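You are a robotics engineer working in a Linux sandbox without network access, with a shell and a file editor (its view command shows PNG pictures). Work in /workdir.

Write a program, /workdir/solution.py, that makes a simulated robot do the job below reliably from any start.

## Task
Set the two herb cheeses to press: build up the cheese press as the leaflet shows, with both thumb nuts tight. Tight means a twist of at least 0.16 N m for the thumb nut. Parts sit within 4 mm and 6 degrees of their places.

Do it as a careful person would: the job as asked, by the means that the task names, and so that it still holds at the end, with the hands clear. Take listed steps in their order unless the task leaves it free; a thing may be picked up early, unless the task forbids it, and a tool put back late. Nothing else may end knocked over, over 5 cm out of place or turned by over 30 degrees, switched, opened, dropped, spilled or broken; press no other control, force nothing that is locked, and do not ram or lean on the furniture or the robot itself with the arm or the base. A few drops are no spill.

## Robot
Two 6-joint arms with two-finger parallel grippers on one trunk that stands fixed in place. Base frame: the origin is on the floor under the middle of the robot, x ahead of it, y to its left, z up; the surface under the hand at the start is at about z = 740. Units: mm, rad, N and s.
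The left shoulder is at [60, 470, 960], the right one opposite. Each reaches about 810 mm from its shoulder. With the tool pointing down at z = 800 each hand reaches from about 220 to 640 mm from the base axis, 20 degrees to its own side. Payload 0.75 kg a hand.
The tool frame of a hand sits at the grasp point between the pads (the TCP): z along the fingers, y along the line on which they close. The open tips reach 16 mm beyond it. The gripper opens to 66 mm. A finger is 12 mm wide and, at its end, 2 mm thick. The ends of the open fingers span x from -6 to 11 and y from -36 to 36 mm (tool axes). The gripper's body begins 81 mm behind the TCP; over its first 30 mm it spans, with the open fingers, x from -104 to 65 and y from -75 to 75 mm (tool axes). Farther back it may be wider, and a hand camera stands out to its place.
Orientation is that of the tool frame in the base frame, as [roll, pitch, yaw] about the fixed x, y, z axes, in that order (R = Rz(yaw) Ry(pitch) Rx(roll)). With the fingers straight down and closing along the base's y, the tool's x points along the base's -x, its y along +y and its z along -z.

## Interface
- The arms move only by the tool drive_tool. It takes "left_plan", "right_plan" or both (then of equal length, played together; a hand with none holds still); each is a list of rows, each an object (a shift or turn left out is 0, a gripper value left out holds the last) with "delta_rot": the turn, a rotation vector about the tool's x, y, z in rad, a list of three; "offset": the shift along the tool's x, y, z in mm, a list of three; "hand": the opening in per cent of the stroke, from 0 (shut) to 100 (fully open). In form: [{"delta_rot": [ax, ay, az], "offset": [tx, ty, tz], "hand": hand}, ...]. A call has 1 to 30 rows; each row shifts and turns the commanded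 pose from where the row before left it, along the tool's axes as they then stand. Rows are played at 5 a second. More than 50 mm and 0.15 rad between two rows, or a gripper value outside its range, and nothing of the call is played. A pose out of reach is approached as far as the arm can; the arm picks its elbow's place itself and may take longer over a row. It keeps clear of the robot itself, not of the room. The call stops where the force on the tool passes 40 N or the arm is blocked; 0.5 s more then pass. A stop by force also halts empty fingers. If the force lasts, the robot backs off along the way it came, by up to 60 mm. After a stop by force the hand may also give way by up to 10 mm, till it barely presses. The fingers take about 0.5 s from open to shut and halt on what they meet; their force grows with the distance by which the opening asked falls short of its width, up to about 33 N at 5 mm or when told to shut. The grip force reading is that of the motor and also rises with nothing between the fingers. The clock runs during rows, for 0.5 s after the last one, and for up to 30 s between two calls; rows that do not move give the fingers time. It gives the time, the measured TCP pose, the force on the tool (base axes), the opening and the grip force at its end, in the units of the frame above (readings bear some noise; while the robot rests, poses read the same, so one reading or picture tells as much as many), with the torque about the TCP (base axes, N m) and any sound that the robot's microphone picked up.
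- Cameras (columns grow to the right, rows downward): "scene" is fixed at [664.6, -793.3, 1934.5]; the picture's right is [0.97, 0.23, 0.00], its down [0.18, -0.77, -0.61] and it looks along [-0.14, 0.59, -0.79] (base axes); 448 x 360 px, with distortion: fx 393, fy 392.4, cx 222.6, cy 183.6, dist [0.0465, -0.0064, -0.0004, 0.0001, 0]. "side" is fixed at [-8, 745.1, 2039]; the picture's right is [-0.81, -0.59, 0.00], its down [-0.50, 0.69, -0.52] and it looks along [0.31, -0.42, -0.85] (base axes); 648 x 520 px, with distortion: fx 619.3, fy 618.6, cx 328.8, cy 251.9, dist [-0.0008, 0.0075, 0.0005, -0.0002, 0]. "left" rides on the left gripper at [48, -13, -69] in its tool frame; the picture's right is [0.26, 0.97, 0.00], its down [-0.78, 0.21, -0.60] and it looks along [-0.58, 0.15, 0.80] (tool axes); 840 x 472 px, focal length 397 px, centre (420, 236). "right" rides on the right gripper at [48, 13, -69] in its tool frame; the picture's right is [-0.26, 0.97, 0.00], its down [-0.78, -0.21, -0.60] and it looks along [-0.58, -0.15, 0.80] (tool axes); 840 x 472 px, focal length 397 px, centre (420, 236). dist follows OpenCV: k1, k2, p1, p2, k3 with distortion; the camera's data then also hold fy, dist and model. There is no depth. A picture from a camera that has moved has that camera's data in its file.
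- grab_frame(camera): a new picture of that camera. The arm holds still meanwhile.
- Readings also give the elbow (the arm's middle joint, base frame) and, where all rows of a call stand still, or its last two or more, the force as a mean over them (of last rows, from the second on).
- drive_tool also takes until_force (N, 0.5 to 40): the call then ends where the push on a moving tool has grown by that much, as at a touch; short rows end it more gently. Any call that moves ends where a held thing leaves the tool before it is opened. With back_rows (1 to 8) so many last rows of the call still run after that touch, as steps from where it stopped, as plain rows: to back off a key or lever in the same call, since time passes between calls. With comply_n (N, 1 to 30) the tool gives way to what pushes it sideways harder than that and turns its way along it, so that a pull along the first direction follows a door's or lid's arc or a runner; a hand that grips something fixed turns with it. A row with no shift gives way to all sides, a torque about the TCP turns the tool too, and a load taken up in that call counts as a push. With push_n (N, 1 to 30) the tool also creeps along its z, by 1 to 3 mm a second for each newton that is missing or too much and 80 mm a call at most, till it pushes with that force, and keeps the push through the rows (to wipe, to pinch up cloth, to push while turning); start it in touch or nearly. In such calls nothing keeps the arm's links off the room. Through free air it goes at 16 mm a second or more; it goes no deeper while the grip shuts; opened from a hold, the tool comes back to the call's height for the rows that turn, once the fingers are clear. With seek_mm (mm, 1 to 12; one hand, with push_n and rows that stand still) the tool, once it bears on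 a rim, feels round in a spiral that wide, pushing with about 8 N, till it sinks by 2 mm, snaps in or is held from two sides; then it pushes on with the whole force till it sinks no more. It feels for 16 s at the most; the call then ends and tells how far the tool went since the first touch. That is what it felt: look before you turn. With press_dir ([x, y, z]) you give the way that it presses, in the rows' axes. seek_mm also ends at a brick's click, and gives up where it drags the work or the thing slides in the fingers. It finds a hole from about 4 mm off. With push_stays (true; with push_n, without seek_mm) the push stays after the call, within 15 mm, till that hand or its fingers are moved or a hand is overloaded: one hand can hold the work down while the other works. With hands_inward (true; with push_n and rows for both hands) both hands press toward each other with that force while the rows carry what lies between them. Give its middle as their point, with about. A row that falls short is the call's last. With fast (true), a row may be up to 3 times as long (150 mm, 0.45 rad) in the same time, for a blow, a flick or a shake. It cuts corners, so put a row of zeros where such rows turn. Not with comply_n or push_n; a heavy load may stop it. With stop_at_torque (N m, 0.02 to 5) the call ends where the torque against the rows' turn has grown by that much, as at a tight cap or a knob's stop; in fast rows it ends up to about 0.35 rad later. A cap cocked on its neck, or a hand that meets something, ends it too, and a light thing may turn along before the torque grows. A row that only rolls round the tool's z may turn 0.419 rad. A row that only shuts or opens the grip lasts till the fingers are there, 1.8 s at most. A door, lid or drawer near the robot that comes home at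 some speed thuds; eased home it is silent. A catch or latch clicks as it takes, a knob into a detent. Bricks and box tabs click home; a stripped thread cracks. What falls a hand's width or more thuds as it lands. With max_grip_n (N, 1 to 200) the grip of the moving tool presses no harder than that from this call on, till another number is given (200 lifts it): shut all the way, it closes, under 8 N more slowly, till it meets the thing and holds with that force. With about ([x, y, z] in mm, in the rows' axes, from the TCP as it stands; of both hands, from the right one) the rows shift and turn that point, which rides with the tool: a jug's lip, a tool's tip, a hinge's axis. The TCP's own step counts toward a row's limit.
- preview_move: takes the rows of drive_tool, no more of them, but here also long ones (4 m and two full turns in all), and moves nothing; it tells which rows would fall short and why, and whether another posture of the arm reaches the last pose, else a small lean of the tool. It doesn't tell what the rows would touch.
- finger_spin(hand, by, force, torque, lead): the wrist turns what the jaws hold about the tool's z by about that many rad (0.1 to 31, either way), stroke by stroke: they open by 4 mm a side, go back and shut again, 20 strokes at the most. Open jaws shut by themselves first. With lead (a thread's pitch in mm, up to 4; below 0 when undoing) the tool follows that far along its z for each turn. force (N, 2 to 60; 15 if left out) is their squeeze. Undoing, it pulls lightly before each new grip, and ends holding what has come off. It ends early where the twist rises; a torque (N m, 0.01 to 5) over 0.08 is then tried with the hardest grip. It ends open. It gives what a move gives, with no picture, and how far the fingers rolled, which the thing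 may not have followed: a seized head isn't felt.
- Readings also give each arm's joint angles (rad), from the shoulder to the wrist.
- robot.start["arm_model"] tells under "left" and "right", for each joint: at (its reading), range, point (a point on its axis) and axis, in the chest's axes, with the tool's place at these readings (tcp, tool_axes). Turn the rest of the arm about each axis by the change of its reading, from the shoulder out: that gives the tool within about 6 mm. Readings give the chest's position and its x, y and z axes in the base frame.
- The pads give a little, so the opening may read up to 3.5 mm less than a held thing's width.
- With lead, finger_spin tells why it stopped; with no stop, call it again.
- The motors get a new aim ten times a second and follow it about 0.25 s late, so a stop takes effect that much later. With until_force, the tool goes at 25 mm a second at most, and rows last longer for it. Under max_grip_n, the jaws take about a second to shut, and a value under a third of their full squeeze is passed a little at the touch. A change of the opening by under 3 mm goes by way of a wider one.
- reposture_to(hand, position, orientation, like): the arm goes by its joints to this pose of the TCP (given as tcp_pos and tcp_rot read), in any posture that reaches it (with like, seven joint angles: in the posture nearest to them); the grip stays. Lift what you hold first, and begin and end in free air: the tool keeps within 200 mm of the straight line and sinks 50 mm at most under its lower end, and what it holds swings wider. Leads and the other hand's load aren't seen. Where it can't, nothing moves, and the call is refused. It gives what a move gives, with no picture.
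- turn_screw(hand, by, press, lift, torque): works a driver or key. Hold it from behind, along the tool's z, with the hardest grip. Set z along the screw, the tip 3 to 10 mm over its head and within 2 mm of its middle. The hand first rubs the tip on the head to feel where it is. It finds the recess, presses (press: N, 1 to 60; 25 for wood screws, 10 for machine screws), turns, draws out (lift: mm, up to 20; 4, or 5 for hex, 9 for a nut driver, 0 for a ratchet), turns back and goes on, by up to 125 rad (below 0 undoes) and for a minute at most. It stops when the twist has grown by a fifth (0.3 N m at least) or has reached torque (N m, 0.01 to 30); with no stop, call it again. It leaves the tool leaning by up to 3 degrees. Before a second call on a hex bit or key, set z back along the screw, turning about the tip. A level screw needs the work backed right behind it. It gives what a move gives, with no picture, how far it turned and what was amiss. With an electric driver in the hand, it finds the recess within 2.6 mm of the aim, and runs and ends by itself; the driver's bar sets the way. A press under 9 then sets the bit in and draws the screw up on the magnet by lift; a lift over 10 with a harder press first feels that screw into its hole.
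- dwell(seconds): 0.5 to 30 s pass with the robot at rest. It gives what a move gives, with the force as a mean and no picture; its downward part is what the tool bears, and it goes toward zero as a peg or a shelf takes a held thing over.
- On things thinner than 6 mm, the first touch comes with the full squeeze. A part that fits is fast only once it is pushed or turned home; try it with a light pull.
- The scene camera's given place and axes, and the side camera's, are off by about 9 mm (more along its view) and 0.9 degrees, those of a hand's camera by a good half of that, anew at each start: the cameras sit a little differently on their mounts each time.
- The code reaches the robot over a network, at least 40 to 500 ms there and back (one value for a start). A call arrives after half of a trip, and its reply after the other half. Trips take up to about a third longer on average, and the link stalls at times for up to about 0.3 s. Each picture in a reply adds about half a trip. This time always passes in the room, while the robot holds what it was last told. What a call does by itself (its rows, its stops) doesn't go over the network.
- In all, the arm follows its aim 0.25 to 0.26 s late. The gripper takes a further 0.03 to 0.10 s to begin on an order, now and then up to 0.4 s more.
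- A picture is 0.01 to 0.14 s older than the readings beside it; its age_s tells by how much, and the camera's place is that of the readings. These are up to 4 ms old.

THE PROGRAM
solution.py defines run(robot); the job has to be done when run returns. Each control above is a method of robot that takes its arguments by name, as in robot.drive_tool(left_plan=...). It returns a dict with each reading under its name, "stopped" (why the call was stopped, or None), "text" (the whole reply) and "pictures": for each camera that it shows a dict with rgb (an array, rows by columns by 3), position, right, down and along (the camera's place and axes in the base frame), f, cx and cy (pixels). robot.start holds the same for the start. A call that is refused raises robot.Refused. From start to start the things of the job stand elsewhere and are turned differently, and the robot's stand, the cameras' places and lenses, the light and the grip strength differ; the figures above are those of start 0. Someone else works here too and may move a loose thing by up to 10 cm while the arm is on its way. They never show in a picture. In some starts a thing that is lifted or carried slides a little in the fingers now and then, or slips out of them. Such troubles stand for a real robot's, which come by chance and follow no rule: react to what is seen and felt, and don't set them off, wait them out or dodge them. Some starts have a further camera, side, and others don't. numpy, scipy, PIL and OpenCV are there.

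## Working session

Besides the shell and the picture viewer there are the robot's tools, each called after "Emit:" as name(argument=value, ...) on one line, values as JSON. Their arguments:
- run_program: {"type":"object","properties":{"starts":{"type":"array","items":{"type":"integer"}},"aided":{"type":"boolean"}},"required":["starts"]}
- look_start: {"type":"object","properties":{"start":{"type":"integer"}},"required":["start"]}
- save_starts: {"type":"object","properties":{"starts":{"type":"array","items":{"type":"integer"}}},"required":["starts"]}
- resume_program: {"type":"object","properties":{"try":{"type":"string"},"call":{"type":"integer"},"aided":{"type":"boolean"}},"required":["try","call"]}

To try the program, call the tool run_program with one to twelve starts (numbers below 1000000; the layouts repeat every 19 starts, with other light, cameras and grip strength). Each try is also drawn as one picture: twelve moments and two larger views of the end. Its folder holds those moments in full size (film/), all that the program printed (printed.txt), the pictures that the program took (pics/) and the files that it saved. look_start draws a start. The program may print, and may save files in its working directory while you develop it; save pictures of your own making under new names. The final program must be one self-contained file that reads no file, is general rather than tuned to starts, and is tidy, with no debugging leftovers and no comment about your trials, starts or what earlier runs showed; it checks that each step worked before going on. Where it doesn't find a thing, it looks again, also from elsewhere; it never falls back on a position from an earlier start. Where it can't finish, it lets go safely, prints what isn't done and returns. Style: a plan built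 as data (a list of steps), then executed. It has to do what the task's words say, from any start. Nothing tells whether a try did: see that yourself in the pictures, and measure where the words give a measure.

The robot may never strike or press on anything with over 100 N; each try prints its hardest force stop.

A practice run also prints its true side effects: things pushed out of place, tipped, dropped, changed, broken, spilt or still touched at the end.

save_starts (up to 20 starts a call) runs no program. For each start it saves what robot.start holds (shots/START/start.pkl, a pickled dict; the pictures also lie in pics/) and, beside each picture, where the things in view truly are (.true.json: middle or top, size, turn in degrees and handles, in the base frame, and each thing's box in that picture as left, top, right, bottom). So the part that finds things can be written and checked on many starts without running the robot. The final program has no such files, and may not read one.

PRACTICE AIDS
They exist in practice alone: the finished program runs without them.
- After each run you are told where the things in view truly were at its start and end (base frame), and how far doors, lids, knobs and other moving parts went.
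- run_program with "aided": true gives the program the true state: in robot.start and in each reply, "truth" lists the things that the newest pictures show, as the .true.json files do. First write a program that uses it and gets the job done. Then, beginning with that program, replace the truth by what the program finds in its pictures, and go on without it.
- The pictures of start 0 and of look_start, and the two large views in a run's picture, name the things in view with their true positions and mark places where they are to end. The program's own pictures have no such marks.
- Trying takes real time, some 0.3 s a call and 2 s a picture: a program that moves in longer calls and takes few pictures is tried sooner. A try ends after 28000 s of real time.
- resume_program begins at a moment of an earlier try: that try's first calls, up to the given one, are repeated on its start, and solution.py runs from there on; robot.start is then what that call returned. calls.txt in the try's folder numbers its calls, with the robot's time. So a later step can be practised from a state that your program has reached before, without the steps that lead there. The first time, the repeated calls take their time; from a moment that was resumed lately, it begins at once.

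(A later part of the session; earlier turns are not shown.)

View /workdir/view/a.png

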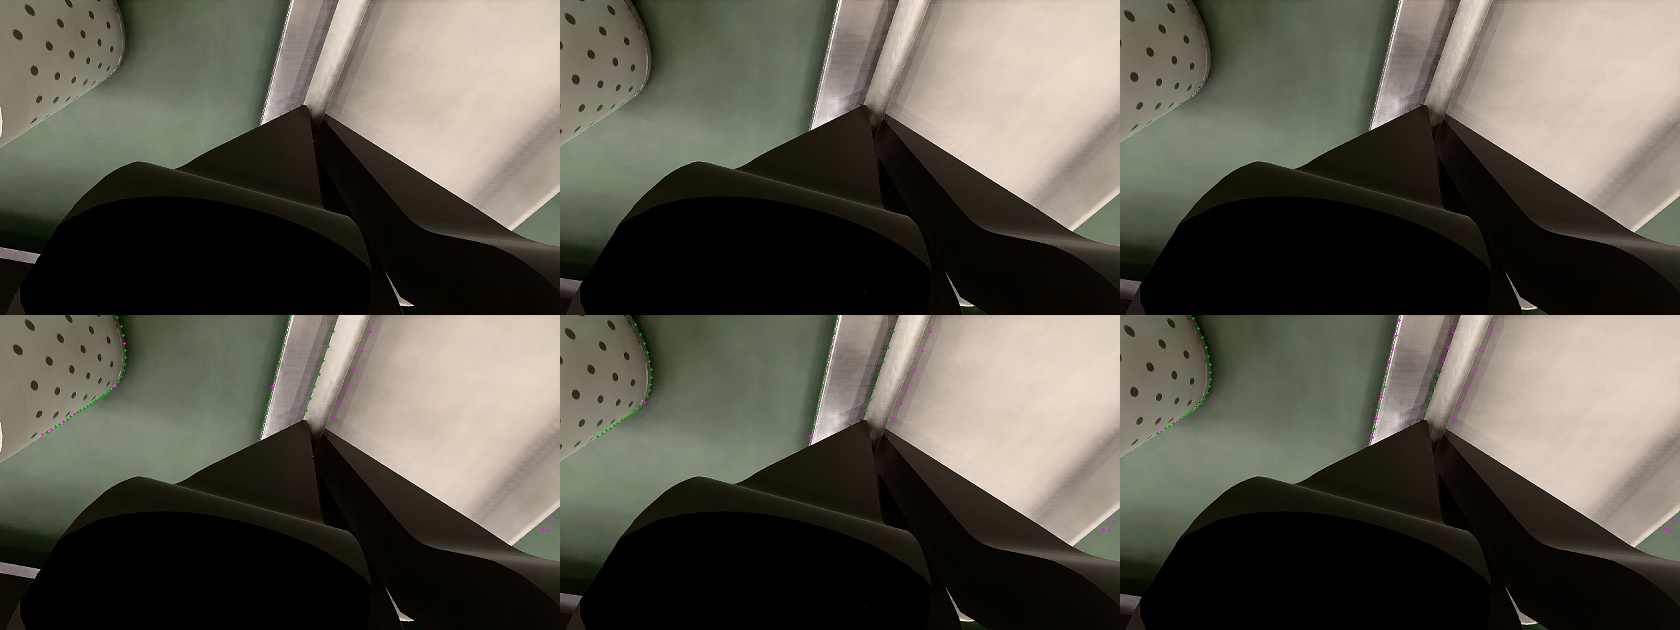

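```bash
cd /workdir/dev; ls; wc -l src/*; cat src/a_geometry* src/b_shapes*
```

```text
__pycache__
a.out
b.out
ba.pkl
ba.py
build.py
cal.py
col.pkl
dbg.py
e1.py
e2.py
e3.py
e4.py
e5.py
e6.py
e7.py
edit.py
evo.py
fing.pkl
jump.py
kin0.py
lab.py
lib0.py
lib1.py
loc.py
lw.sh
main_sol.py
mon.sh
ortho.py
ov.py
res.py
res2.py
rl.py
rs.py
sheet.py
sol.py
sol_old.py
src
src_bak1
src_bak2
src_bak3
src_bak4
src_bak5
t1.py
t10.py
t11.py
t12.py
t13.py
t14.py
t15.py
t16.out
t16.py
t16a.out
t16b.out
t17.py
t18.py
t19.py
t2.py
t20.py
t21.py
t22.py
t3.py
t30.py
t31.py
t4.py
t40.py
t41.py
t42.py
t43.py
t5.py
t50.py
t51.py
t52.py
t6.py
t7.py
t8.py
t9.py
tj.py
top.py
use.sh
vis0.py
wrap.py
zoom.py
zz.py
    85 src/a_geometry.py
   149 src/b_shapes.py
   285 src/c_vision.py
   570 src/d_world.py
   338 src/e_planning.py
   184 src/f_arm.py
   600 src/g_job.py
  2211 total
"""Build up the cheese press with two arms and their hand cameras.

The parts are found by fitting their outlines to the pictures. The same fit calibrates the
arms, so that a part in the fingers can be lined up with its place. PLAN lists the steps.
Lengths are in mm and angles in rad; a pose is a 4 x 4 matrix.
"""
import functools
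import itertools
from collections import namedtuple

import cv2
import numpy as np
from numpy.linalg import inv, norm
from scipy.linalg import block_diag
from scipy.spatial import ConvexHull
from scipy.spatial.transform import Rotation

TABLE = 740.0
WORK_AREA = np.array([[195.0, -780.0], [860.0, 780.0]])
DEG = np.pi / 180
UP = np.array([0.0, 0.0, 1.0])


class Setback(Exception):
    """A step did not come out as it should."""


# ---------------------------------------------------------------------------- geometry

def frame(shift=(0, 0, 0), turn=(0, 0, 0)):
    pose = np.eye(4)
    pose[:3, :3] = cv2.Rodrigues(np.array(turn, float))[0]
    pose[:3, 3] = shift
    return pose


def rise(height):
    return frame((0, 0, height))


def spin(angle):
    return frame(turn=(0, 0, angle))


def turn_of(pose):
    return Rotation.from_matrix(pose[:3, :3]).as_rotvec()


def apply(pose, points):
    """Points moved by a pose, or by each of several poses."""
    return np.asarray(points) @ pose[..., :3, :3].swapaxes(-1, -2) + (pose[:3, 3] if pose.ndim == 2 else pose[:, None, :3, 3])


def about(point, turn):
    """The motion that turns space about a point."""
    return frame(point, turn) @ frame(-np.asarray(point))


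def nudged(pose, step):
    """The pose shifted by step[:3] and turned about its own origin by step[3:], in outer axes."""
    return frame(step[:3]) @ about(pose[:3, 3], step[3:]) @ pose


def unit(vectors):
    return vectors / np.maximum(norm(vectors, axis=-1, keepdims=True), 1e-9)


def cross(a, b):
    product = np.empty(np.broadcast_shapes(a.shape, b.shape))
    for i, j, k in ((0, 1, 2), (1, 2, 0), (2, 0, 1)):
        product[..., i] = a[..., j] * b[..., k] - a[..., k] * b[..., j]
    return product


def tilt_of(pose):
    return float(np.arccos(np.clip(pose[2, 2], -1, 1)))


def bearing(vector):
    return float(np.arctan2(vector[1], vector[0]))


def corners(xs, ys, zs):
    return np.array(list(itertools.product(xs, ys, zs)), float)


# ---------------------------------------------------------------------------- shapes

def oblong(length, width, radius, centre=(0, 0)):
    """Points around a rectangle with round corners, anticlockwise."""
    count = int(np.clip(radius, 4, 16))
    arcs = []
    for quarter, signs in enumerate([(1, 1), (-1, 1), (-1, -1), (1, -1)]):
        angles = (quarter + (np.arange(count) + 0.5) / count) * np.pi / 2
        middle = np.multiply(signs, (length / 2 - radius, width / 2 - radius)) + centre
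        arcs.append(middle + radius * np.c_[np.cos(angles), np.sin(angles)])
    points = []
    for arc, following in zip(arcs, arcs[1:] + arcs[:1]):
        side = np.linspace(arc[-1], following[0], 2 + int(norm(following[0] - arc[-1]) / 4))
        points += [arc, side[1:-1]]
    return np.pad(np.vstack(points), ((0, 0), (0, 1)))


def circle(radius, centre=(0, 0), lobe=0.0):
    """Points around a circle, or around a knob with eight lobes of that height."""
    angles = np.linspace(0, 2 * np.pi, 64 if radius > 7 else 32, endpoint=False)
    radii = radius + lobe * np.cos(8 * angles)
    return np.c_[centre[0] + radii * np.cos(angles), centre[1] + radii * np.sin(angles), 0 * angles]


def normals_of(rim):
    ahead = unit(np.roll(rim, -1, 0) - rim)
    return cross(unit(ahead + np.roll(ahead, 1, 0)), UP)


# Roles of edges: a bore is darker than its rim, a lit face is brighter than its surround, and a backed
# edge has its own colour behind it.
FAINT, BORE, LIT, BACKED, OUTER = range(5)


class Prism:
    """A body with upright sides. Bores show as rims in its top; a floor makes the bore a cavity."""
    SIDES = np.vstack([circle(1.0)[::2], UP, -UP])

    def __init__(self, rim, low, high, bevel=0.5, bores=(), floor=None, role=None):
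        self.rim, self.low, self.high, self.bevel, self.role = rim, low, high, bevel, role
        self.normals = normals_of(rim)
        self.convex_normals = normals_of(cv2.blur(np.tile(rim, (3, 1)), (1, 9))[len(rim):2 * len(rim)])
        self.bores = [(bore + UP * high, normals_of(bore)) for bore in bores]
        self.cavity = None if floor is None else Prism(bores[0], floor, high + 1)
        self.vertices = np.vstack([rim + UP * low, rim + UP * high])
        self.extent = (self.vertices @ self.SIDES.T).max(0)
        self.middle = self.vertices.mean(0)
        self.radius = norm(self.vertices - self.middle, axis=1).max()

    def distance(self, points):
        """How far the points lie outside of the body, at least."""
        return (points @ self.SIDES.T - self.extent).max(-1)

    def edges(self, eye):
        """Points of the outline seen from the eye, their outward normals, and which are not bores."""
        facing = ((eye - self.rim) * self.convex_normals).sum(1) > 0
        core, along = self.rim - self.bevel * self.normals, cross(UP, self.normals)
        low, high = self.low + self.bevel, self.high - self.bevel
        pieces = []
        for height, sign, in_view in ((low, -1, eye[2] < low), (high, 1, eye[2] > high)):
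            shown = facing != in_view
            pieces.append((core[shown] + UP * height, along[shown], self.normals[shown] + sign * UP))
        heights = np.arange(low + 1, high, 2.0)[:, None] * UP
        for i in np.flatnonzero(facing != np.roll(facing, 1)):
            pieces.append((core[i] + heights, UP + 0 * heights, self.normals[i] + 0 * heights))
        outer = sum(len(piece[0]) for piece in pieces)
        if eye[2] > self.high + 10:
            pieces += [(bore, cross(UP, normals), normals) for bore, normals in self.bores]
        points, along, outward = (np.vstack(column) for column in zip(*pieces))
        normals = unit(cross(along, points - eye))
        normals *= np.where((normals * outward).sum(1) < 0, -1, 1)[:, None]
        points[:outer] += self.bevel * normals[:outer]
        return points, normals, np.arange(len(points)) < outer

    def hides(self, eye, points):
        rays = points - eye
        hidden = norm(cross(unit(rays), self.middle - eye), axis=1) < self.radius
        if hidden.any():
            rays = rays[hidden]
            slopes = rays @ self.SIDES.T + 1e-9
            meets = (self.extent - 0.3 - self.SIDES @ eye) / slopes
            enter = np.where(slopes < 0, meets, 0).max(1)
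            blocked = enter < np.where(slopes > 0, meets, 1).min(1).clip(max=1)
            if self.cavity:
                blocked &= np.maximum(self.cavity.distance(eye + rays * enter[:, None]),
                                      self.cavity.distance(eye + rays)) > 0.5
            hidden[hidden] = blocked
        return hidden


ROD_X, ROD_TOP = 105.0, 181.0
RING_X = 43.0
SIDES_OF_PRESS = (-1, 1)

# Each kind has its origin under its middle. `turns` is the order of its symmetry, 0 if round.
Kind = namedtuple("Kind", "count colour turns prisms")
KINDS = {
    "base": Kind(1, "pale", 2, [Prism(oblong(250, 120, 12), 9.8, 13, 1.6)] + [
        Prism(circle(4, (side * ROD_X, 0)), 18, ROD_TOP, 1.8, role=FAINT) for side in SIDES_OF_PRESS]),
    "tray": Kind(1, "pale", 2, [Prism(oblong(170, 90, 8), 0, 22, 1.2, [oblong(164, 84, 5)], floor=4)]),
    "grid": Kind(1, "blue", 2, [Prism(oblong(160, 80, 10), 0, 4.5, 0.8), Prism(oblong(8, 30, 2), 4, 34, 1.2)] + [
        Prism(circle(35, (side * RING_X, 0)), 4, 11, role=FAINT) for side in SIDES_OF_PRESS]),
    "mould": Kind(2, "pale", 0, [Prism(circle(30), 0, 60, 0.2, [circle(27)], floor=3)]),
    "cheese": Kind(2, "pale", 0, [Prism(circle(25.5), 0, 46, 4)]),
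    "follower": Kind(2, "tan", 0, [Prism(circle(26), 0, 12, 1.5), Prism(circle(13), 12, 40, 1.5)]),
    "bar": Kind(1, "tan", 2, [
        Prism(oblong(244, 32, 1), 0, 16, 0.8, [circle(5, (side * ROD_X, 0)) for side in SIDES_OF_PRESS])]),
    "spring": Kind(2, "blue", 0, [Prism(circle(8.7), 0, 36, 1.5)]),
    "washer": Kind(2, "tan", 0, [Prism(circle(12), 0, 6, 0.5, [circle(5)])]),
    "nut": Kind(2, "red", 0, [Prism(circle(15.2, lobe=0.75), 6, 18, 0.3, [circle(4.1)]), Prism(circle(11), 0, 6, 0.3)]),
    "slate": Kind(1, "dark", 2, [Prism(oblong(160, 75, 10), 0, 8, 0.8)]),
}
SUNK_CHEESE = [Prism(circle(22.3), 44, 46, 0.3, role=LIT)]  # in its mould, only the flat of its top is lit
FINISHED_PRESS = [Prism(oblong(244, 32, 1), 0, 128)] + [
    Prism(circle(16, (side * ROD_X, 0)), 0, 196) for side in SIDES_OF_PRESS]

# The angles in degrees by which a round part may come to rest tipped over, and the parts with like ends.
FALLS = {"mould": (90, 180), "cheese": (90,), "follower": (115,), "spring": (90,), "nut": (90, 180)}
REVERSIBLE = ("cheese", "spring")


def at_rest(kind, fall=0):
    """The pose of a part that lies on the table, tipped by an angle, with its middle over the origin."""
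    prisms, turn = KINDS[kind].prisms, frame(turn=(0, fall * DEG, 0))
    lowest = min(apply(turn, prism.vertices)[:, 2].min() for prism in prisms) if fall else 0
    return frame((*-apply(turn, prisms[0].middle)[:2], TABLE - lowest)) @ turn


def settled(kind, pose):
    """The pose in which a part comes to rest when it is let go just above the table."""
    fall = min((0, *FALLS.get(kind, ())), key=lambda fall: abs(fall * DEG - tilt_of(pose)))
    middle = apply(pose, KINDS[kind].prisms[0].middle)
    return frame(middle * (1, 1, 0), UP * bearing(pose[:2, 2 if fall % 180 else 0])) @ at_rest(kind, fall)


def tipped(pose):
    return tilt_of(pose) > 45 * DEG


def finger_pieces(opening):
    """The two fingers as convex sets of points in the tool frame."""
    tip = corners((-2, 7.8), (0, 2.2), (16.5,))
    waist = corners((-13.2, 14.2), (3, 15.7), (-15,))
    root = corners((-24, 20), (5, 28), (-45,))
    hub = np.vstack([corners((10, 16), (3, 30), (-28,)), corners((10, 22), (3, 55), (-40, -58))])
    pieces = [np.vstack([tip, waist]), np.vstack([waist, root]), hub]
    return [(piece + (0, opening / 2, 0)) * (1, sign, 1) for sign in (1, -1) for piece in pieces]
```

```bash
cd /workdir/dev; cat src/c_vision*
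```

```text
# ---------------------------------------------------------------------------- pictures

FOCAL, CENTRE, SIZE = 397.1, np.array([419.5, 235.5]), np.array([840, 472])

# Colours as the log of red and of blue over green, taken against the table's.
SHADES = [  # name, middle, spread, range of the log of brightness
    ("table", (0.0, 0.0), (0.04, 0.06), (-1.3, 9)), ("pale", (0.16, 0.08), (0.04, 0.07), (-0.6, 9)),
    ("dark", (0.15, 0.12), (0.1, 0.1), (-9, -0.6)), ("red", (1.3, -0.15), (0.28, 0.2), (-9, 9)),
    ("tan", (0.41, -0.32), (0.07, 0.16), (-1.4, 9)), ("tan", (0.38, -1.2), (0.1, 0.3), (-1.8, 9)),
    ("blue", (-0.8, 0.62), (0.22, 0.08), (-9, 9)), ("blue", (-0.36, 0.85), (0.16, 0.14), (-9, 9)),
]
COLOURS = ["pale", "dark", "red", "tan", "blue"]
LABEL = {name: number for number, name in enumerate(["table", *COLOURS, "unseen"])}
WEAK, LESS = 0.4, 0.8
TABLE_TINT = np.array([-0.1, -0.165, 5.2])


def pixels_of(points):
    """Pixels of points that are given in the camera's frame."""
    return points[..., :2] / np.maximum(points[..., 2:], 1.0) * FOCAL + CENTRE


def rays_of(camera, pixels):
    return np.c_[(pixels - CENTRE) / FOCAL, np.ones(len(pixels))] @ camera[:3, :3].T


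def on_level(camera, pixels, height):
    """Where the pixels' rays meet a level plane."""
    rays = rays_of(camera, pixels)
    return camera[:3, 3] + rays * (height - camera[2, 3]) / np.minimum(rays[:, 2:], -1e-3)


def lookup(image, pixels, *layers):
    columns, rows = (np.clip(np.rint(pixels[..., i]).astype(int), 0, SIZE[i] - 1) for i in (0, 1))
    return image[(rows, columns, *layers)]


def paint(mask, points, value):
    """Fill the convex hull of points that are given in the camera's frame."""
    points = points[points[:, 2] > 4]
    if len(points) > 2:
        cv2.fillConvexPoly(mask, cv2.convexHull(pixels_of(points).round().astype(np.int32)), value)


def profiles(image, pixels, normals, steps):
    grid = (pixels[:, None] + normals[:, None] * steps[None, :, None]).astype(np.float32)
    return cv2.remap(image, grid[..., 0], grid[..., 1], cv2.INTER_LINEAR, borderMode=cv2.BORDER_REPLICATE)


def peaks(strength, steps, windows, least):
    """The strongest peak near the middle of each row, and whether it is a real one."""
    best = (strength * np.exp(-0.5 * (steps / windows[:, None]) ** 2)
            * (abs(steps) <= windows[:, None] + 0.5))[:, 1:-1].argmax(1) + 1
    before, top, after = (strength[np.arange(len(best)), best + i] for i in (-1, 0, 1))
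    fine = np.clip(0.5 * (before - after) / np.minimum(before - 2 * top + after, -1e-6), -1, 1)
    return steps[best] + fine * (steps[1] - steps[0]), (top > least) & (top >= np.maximum(before, after))


class Picture:
    """A hand camera's picture with its colour labels and the arm's readings at that moment."""

    def __init__(self, rgb, joints, opening, tint):
        self.joints, self.opening, self.camera = joints, opening, None
        self.image = cv2.GaussianBlur(rgb.astype(np.float32), (0, 0), 0.7)
        red, green, blue = cv2.split(np.log(self.image + 8))
        tones = [red - green, blue - green, green]
        sparse = np.stack([tone[::4, ::4].ravel() for tone in tones], 1)
        for spread in (0.18, 0.12, 0.08, 0.05) if tint is TABLE_TINT else (0.08, 0.05):
            like = (norm(sparse[:, :2] - tint[:2], axis=1) < spread) & (abs(sparse[:, 2] - tint[2]) < 0.5)
            if like.sum() > 1200:
                tint = np.median(sparse[like], 0)
        self.tint = tint
        reds, blues, light = (tone - np.float32(level) for tone, level in zip(tones, tint))
        misfit = np.stack([abs(reds - middle[0]) / spread[0] + abs(blues - middle[1]) / spread[1]
                           + np.float32(50) * ((light < least) | (light > most))
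                           for _, middle, spread, (least, most) in SHADES])
        self.labels = np.array([LABEL[shade[0]] for shade in SHADES], np.uint8)[misfit.argmin(0)]
        self.labels[(self.labels == LABEL["table"]) & (self.image[..., 0] > 250)] = LABEL["pale"]  # overexposed

    def mask_fingers(self, mount):
        mask = np.zeros_like(self.labels)
        for piece in finger_pieces(self.opening):
            paint(mask, apply(inv(mount), piece), 1)
        mask = cv2.dilate(mask, np.ones((9, 9), np.uint8))
        mask[:3] = mask[-3:] = mask[:, :3] = mask[:, -3:] = 1
        self.labels[mask > 0] = LABEL["unseen"]

    def edge_distances(self):
        """For each of eight directions, every pixel's distance from an edge with that normal."""
        shades = self.image - 0.6 * self.image.mean(2, keepdims=True)
        slopes = np.array([cv2.Sobel(shades, -1, *order, scale=8) for order in ((1, 0), (0, 1))])
        slopes = np.take_along_axis(slopes, norm(slopes, axis=0).argmax(2)[None, ..., None], 3)[..., 0].astype(np.int16)
        plain, normals = cv2.Canny(*slopes, 90, 130, L2gradient=True) == 0, np.arctan2(slopes[1], slopes[0])
        return np.dstack([cv2.distanceTransform((plain | (abs(np.sin(normals - angle)) > 0.35)).astype(np.uint8),
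                                                cv2.DIST_L2, 3) for angle in np.arange(8) * np.pi / 8])

    def sharp_edges(self, pixels, normals, windows, senses, ending):
        """Offsets along the normals to the nearest change of colour or brightness. Where a sense is given,
        the brightness must change that way; where a colour is to end, edges within it count for less."""
        steps = np.arange(-windows.max() - 1.5, windows.max() + 1.6, 0.5)
        shades = profiles(self.image, pixels, normals, steps)
        change = shades[:, 2:] - shades[:, :-2]
        brightening = change.mean(2)
        strength = norm(change - 0.6 * brightening[..., None], axis=2) * (brightening * senses[:, None] >= 0)
        beyond = lookup(self.labels, pixels[:, None] + normals[:, None] * (steps[None, 1:-1, None] + 2.5))
        return peaks(strength * np.where(beyond == ending[:, None], WEAK, 1), steps[1:-1], windows, 2.5 - LESS * abs(senses))

    def colour_edges(self, pixels, normals, windows, colours):
        """Offsets along the normals to the nearest place where a colour ends."""
        steps = np.arange(-round(windows.max()) - 4.5, round(windows.max()) + 5)
        labels = lookup(self.labels, pixels[:, None] + normals[:, None] * steps[None, :, None])
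        inside = labels == colours[:, None]
        outside = np.where(labels == LABEL["table"], 1, 0.7 * (~inside & (labels != LABEL["unseen"])))
        count = len(steps) - 5
        strength = (sum(inside[:, i:i + count] for i in range(3)) * sum(outside[:, i:i + count] for i in range(3, 6)))
        return peaks(strength / 9, steps[2:-3] + 0.5, windows, 0.4)


def robust_step(slopes, offsets, scale, information, pull):
    """One Gauss-Newton step that discounts outliers, with the information that results.
    Columns of the slopes beyond the state are biases of unit spread, which are eliminated."""
    size = len(pull)
    prior = np.eye(slopes.shape[1])
    prior[:size, :size] = information
    step, pull = np.zeros(len(prior)), np.pad(pull, (0, len(prior) - size))
    for _ in range(4):
        weights = 0.3 / (scale ** 2 + (offsets - slopes @ step) ** 2)
        total = prior + slopes.T @ (slopes * weights[:, None])
        step = np.linalg.solve(total, slopes.T @ (weights * offsets) + pull)
    return step[:size], total[:size, :size] - total[:size, size:] @ inv(total[size:, size:]) @ total[size:, :size]


def in_picture(camera, points, normals):
    """Pixels of edge points, the edges' normals there, and pixels per mm of the points' motion."""
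    local, across = (points - camera[:3, 3]) @ camera[:3, :3], normals @ camera[:3, :2]
    gain = FOCAL / np.maximum(local[:, 2], 1) / np.maximum(norm(across, axis=1), 1e-3)
    return pixels_of(local), unit(across), normals * gain[:, None]


def motion_slopes(points, gradients, origin, axes):
    """Pixels per mm and per rad of a shift and a turn about the origin, given in these axes."""
    return np.c_[gradients @ axes, cross(points - origin, gradients) @ axes]


def find_mount(pictures, nominal):
    """The camera's true place on the hand, from the outlines of the open fingers."""
    lines = np.array([[(7.8, 2.2, 16.5), (14.2, 15.7, -15)], [(-2, 0, 16.5), (7.8, 0, 16.5)],
                      [(-2, 0, 16.5), (-13.2, 3, -15)]]) + (0, pictures[0].opening / 2, 0)
    lines = np.vstack([lines, lines * (1, -1, 1)])
    points = np.vstack([np.linspace(*line, 16)[1:-1] for line in lines])
    along = np.repeat(lines[:, 1] - lines[:, 0], 14, 0)
    core = np.repeat([lines[:3].mean((0, 1)), lines[3:].mean((0, 1))], 42, 0)
    brightness = np.median([picture.image.max(2) for picture in pictures], 0)
    information = np.diag(np.r_[4, 4, 11, [0.45 * DEG] * 3] ** -2.0)
    results = []
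    for x, y, depth in corners((-5, 5), (-5, 5), (-22, -7, 7, 20)):
        error = np.array([x, y, depth, 0, 0, 0])
        for window in (45, 30, 16, 8, 4, 2, 2):
            mount = nominal @ frame(error[:3], error[3:])
            normals = unit(cross(along, points - mount[:3, 3]))
            normals *= np.sign(((points - core) * normals).sum(1))[:, None]
            pixels, across, gradients = in_picture(mount, points, normals)
            steps = np.arange(-window - 1.5, window + 1.6, 0.5)
            shades = profiles(brightness, pixels, across, steps)
            offsets, found = peaks(shades[:, 2:] - shades[:, :-2], steps[1:-1], np.full(len(points), window), 8)
            slopes = -motion_slopes(points, gradients, mount[:3, 3], mount[:3, :3])
            error += robust_step(slopes[found], offsets[found], max(window / 4, 0.3), information,
                                 -information @ error)[0]
        results.append(((found & (abs(offsets) < 1)).sum(), nominal @ frame(error[:3], error[3:])))
    find_mount.dbg = sorted(r[0] for r in results)[::-1]  #dbg
    return max(results, key=lambda result: result[0])[1]


def blobs_of(mask):
    """The contours of a mask's patches, without specks and threads."""
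    mask = cv2.morphologyEx(mask.astype(np.uint8), cv2.MORPH_CLOSE, np.ones((3, 3), np.uint8))
    mask = cv2.morphologyEx(mask, cv2.MORPH_OPEN, np.ones((5, 5), np.uint8))
    contours = cv2.findContours(mask, cv2.RETR_EXTERNAL, cv2.CHAIN_APPROX_NONE)[0]
    return [contour[:, 0].astype(np.float32) for contour in contours if len(contour) >= 20]


def landmarks(picture, camera):
    """Kind and middle pixel of each patch that is wholly in view and has the size of a known thing."""
    cut = cv2.dilate((picture.labels == LABEL["unseen"]).astype(np.uint8), np.ones((7, 7), np.uint8))
    marks = []
    for colour in COLOURS:
        for blob in blobs_of(picture.labels == LABEL[colour]):
            ground = on_level(camera, blob, TABLE).astype(np.float32)
            moments = cv2.moments(ground[:, :2].copy())
            middle = np.array([moments["m10"], moments["m01"], TABLE * moments["m00"]]) / max(moments["m00"], 1)
            if lookup(cut, blob).mean() > 0.05 or norm(middle - camera[:3, 3]) > 750:
                continue
            misfits = {}
            for name, kind in KINDS.items():
                if kind.colour == colour:
                    shape = pixels_of(apply(inv(camera), kind.prisms[0].vertices + middle)).astype(np.float32)
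                    misfits[name] = abs(np.log(cv2.contourArea(cv2.convexHull(shape)) / cv2.contourArea(blob)))
            if min(misfits.values()) < 0.5:
                marks.append((min(misfits, key=misfits.get), pixels_of(apply(inv(camera), middle))))
    return marks


def bare_outline(kind, pose, camera):
    """Pixels and normals of the line along which a thing of this kind would meet its background."""
    eye = apply(inv(pose), camera[:3, 3])
    prisms = [prism for prism in KINDS[kind].prisms if prism.role != FAINT]
    pieces = []
    for prism in prisms:
        points, normals, keep = prism.edges(eye)
        for other in prisms:
            if other is not prism:
                keep &= ~other.hides(eye, eye + 3 * (points - eye))
        pieces.append(np.c_[points, normals][keep])
    pieces = np.vstack(pieces)
    pixels, across, _ = in_picture(camera, apply(pose, pieces[:, :3]), pieces[:, 3:] @ pose[:3, :3].T)
    keep = thinned(pixels, max(2, np.ptp(pixels, axis=0).sum() / 45))
    return pixels[keep], across[keep]


def thinned(pixels, spacing):
    """Picks points of a run so that they lie about that many pixels apart."""
    length = np.r_[0, np.cumsum(norm(np.diff(pixels, axis=0), axis=1))]
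    return np.diff(length // spacing, prepend=-1) > 0


def nearness(edges, pixels, across, slack):
    """For each point of an outline: whether an edge of its direction is near, 0 to 1."""
    directions = np.rint(np.arctan2(across[:, 1], across[:, 0]) * 8 / np.pi).astype(int) % 8
    return 1 / (1 + (lookup(edges, pixels, directions) / slack) ** 4)


def contrast(labels, colour, pixels, across, slack, edges=None):
    """For each point of an outline: how well it parts the colour from a background, 0 to 1.
    Given the distances from edges, these count as well, even with the same colour behind them."""
    inner, outer = (lookup(labels, pixels + sign * slack * across) for sign in (-1, 1))
    background = np.full(len(LABEL), 0.55)
    background[[LABEL["table"], LABEL["dark"]]] = 1, 0.85
    background[LABEL[colour]] = 0
    parting = background[outer]
    if edges is not None:
        parting = np.maximum(parting, 0.9 * nearness(edges, pixels, across, slack))
    return np.where((inner != LABEL["unseen"]) & (outer != LABEL["unseen"]), (inner == LABEL[colour]) * parting, 0.35)


def slack_for(kind, camera, point):
    """How many pixels an outline may be off in a rough match."""
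    size = np.sqrt(np.prod(np.ptp(KINDS[kind].prisms[0].rim[:, :2], axis=0)))
    return max(2.5, 0.06 * size * FOCAL / apply(inv(camera), point)[2])


def score_of(kind, pose, labels, camera, edges=None):
    return contrast(labels, KINDS[kind].colour, *bare_outline(kind, pose, camera),
                    slack_for(kind, camera, pose[:3, 3]), edges).mean()


def match(kind, rest, labels, camera, blob, edges=None):
    """The best score and pose of a thing of this kind, lying in its rest pose, on a blob of pixels."""
    colour, prism = KINDS[kind].colour, KINDS[kind].prisms[0]
    height = apply(rest, prism.middle)[2]
    ground = on_level(camera, blob, height)
    heading = cv2.minAreaRect(ground[:, :2].astype(np.float32))[2] * DEG
    turns = [0, np.pi / 2] if KINDS[kind].turns else [0]
    if abs(rest[2, 2]) < 0.9 or KINDS[kind].turns and edges is not None:
        turns = np.arange(24 // (KINDS[kind].turns or 1)) * np.pi / 12
    trials = [(ground.mean(0), heading + turn) for turn in turns]
    slack = slack_for(kind, camera, ground.mean(0))
    reach, step = np.minimum(np.ptp(blob, axis=0) / 2, 14 * slack) + slack * (1 if edges is None else 4), slack
    for swing in (7 * DEG, 3 * DEG, 1.5 * DEG, 0):
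        shifts = corners(*(np.arange(-(side // step), side // step + 1) * step for side in reach), (0,))[:, :2]
        results = []
        for middle, heading in trials:
            pose = frame(middle * (1, 1, 0), (0, 0, heading)) @ rest
            pixels, across = bare_outline(kind, pose, camera)
            scores = contrast(labels, colour, pixels + shifts[:, None], across, slack, edges).mean(1)
            pixel = pixels_of(apply(inv(camera), middle)) + shifts[scores >= scores.max() - 0.01].mean(0)
            results.append((scores.max(), on_level(camera, pixel[None], height)[0], heading))
        score, middle, heading = max(results, key=lambda result: result[0])
        if score < 0.35:
            break
        trials = [(middle, heading + turn) for turn in ((0, -swing, swing) if len(turns) > 1 else (0,))]
        reach, step = (2 * slack, 2 * slack), slack / 2
    return score, frame(middle * (1, 1, 0), (0, 0, heading)) @ rest
```

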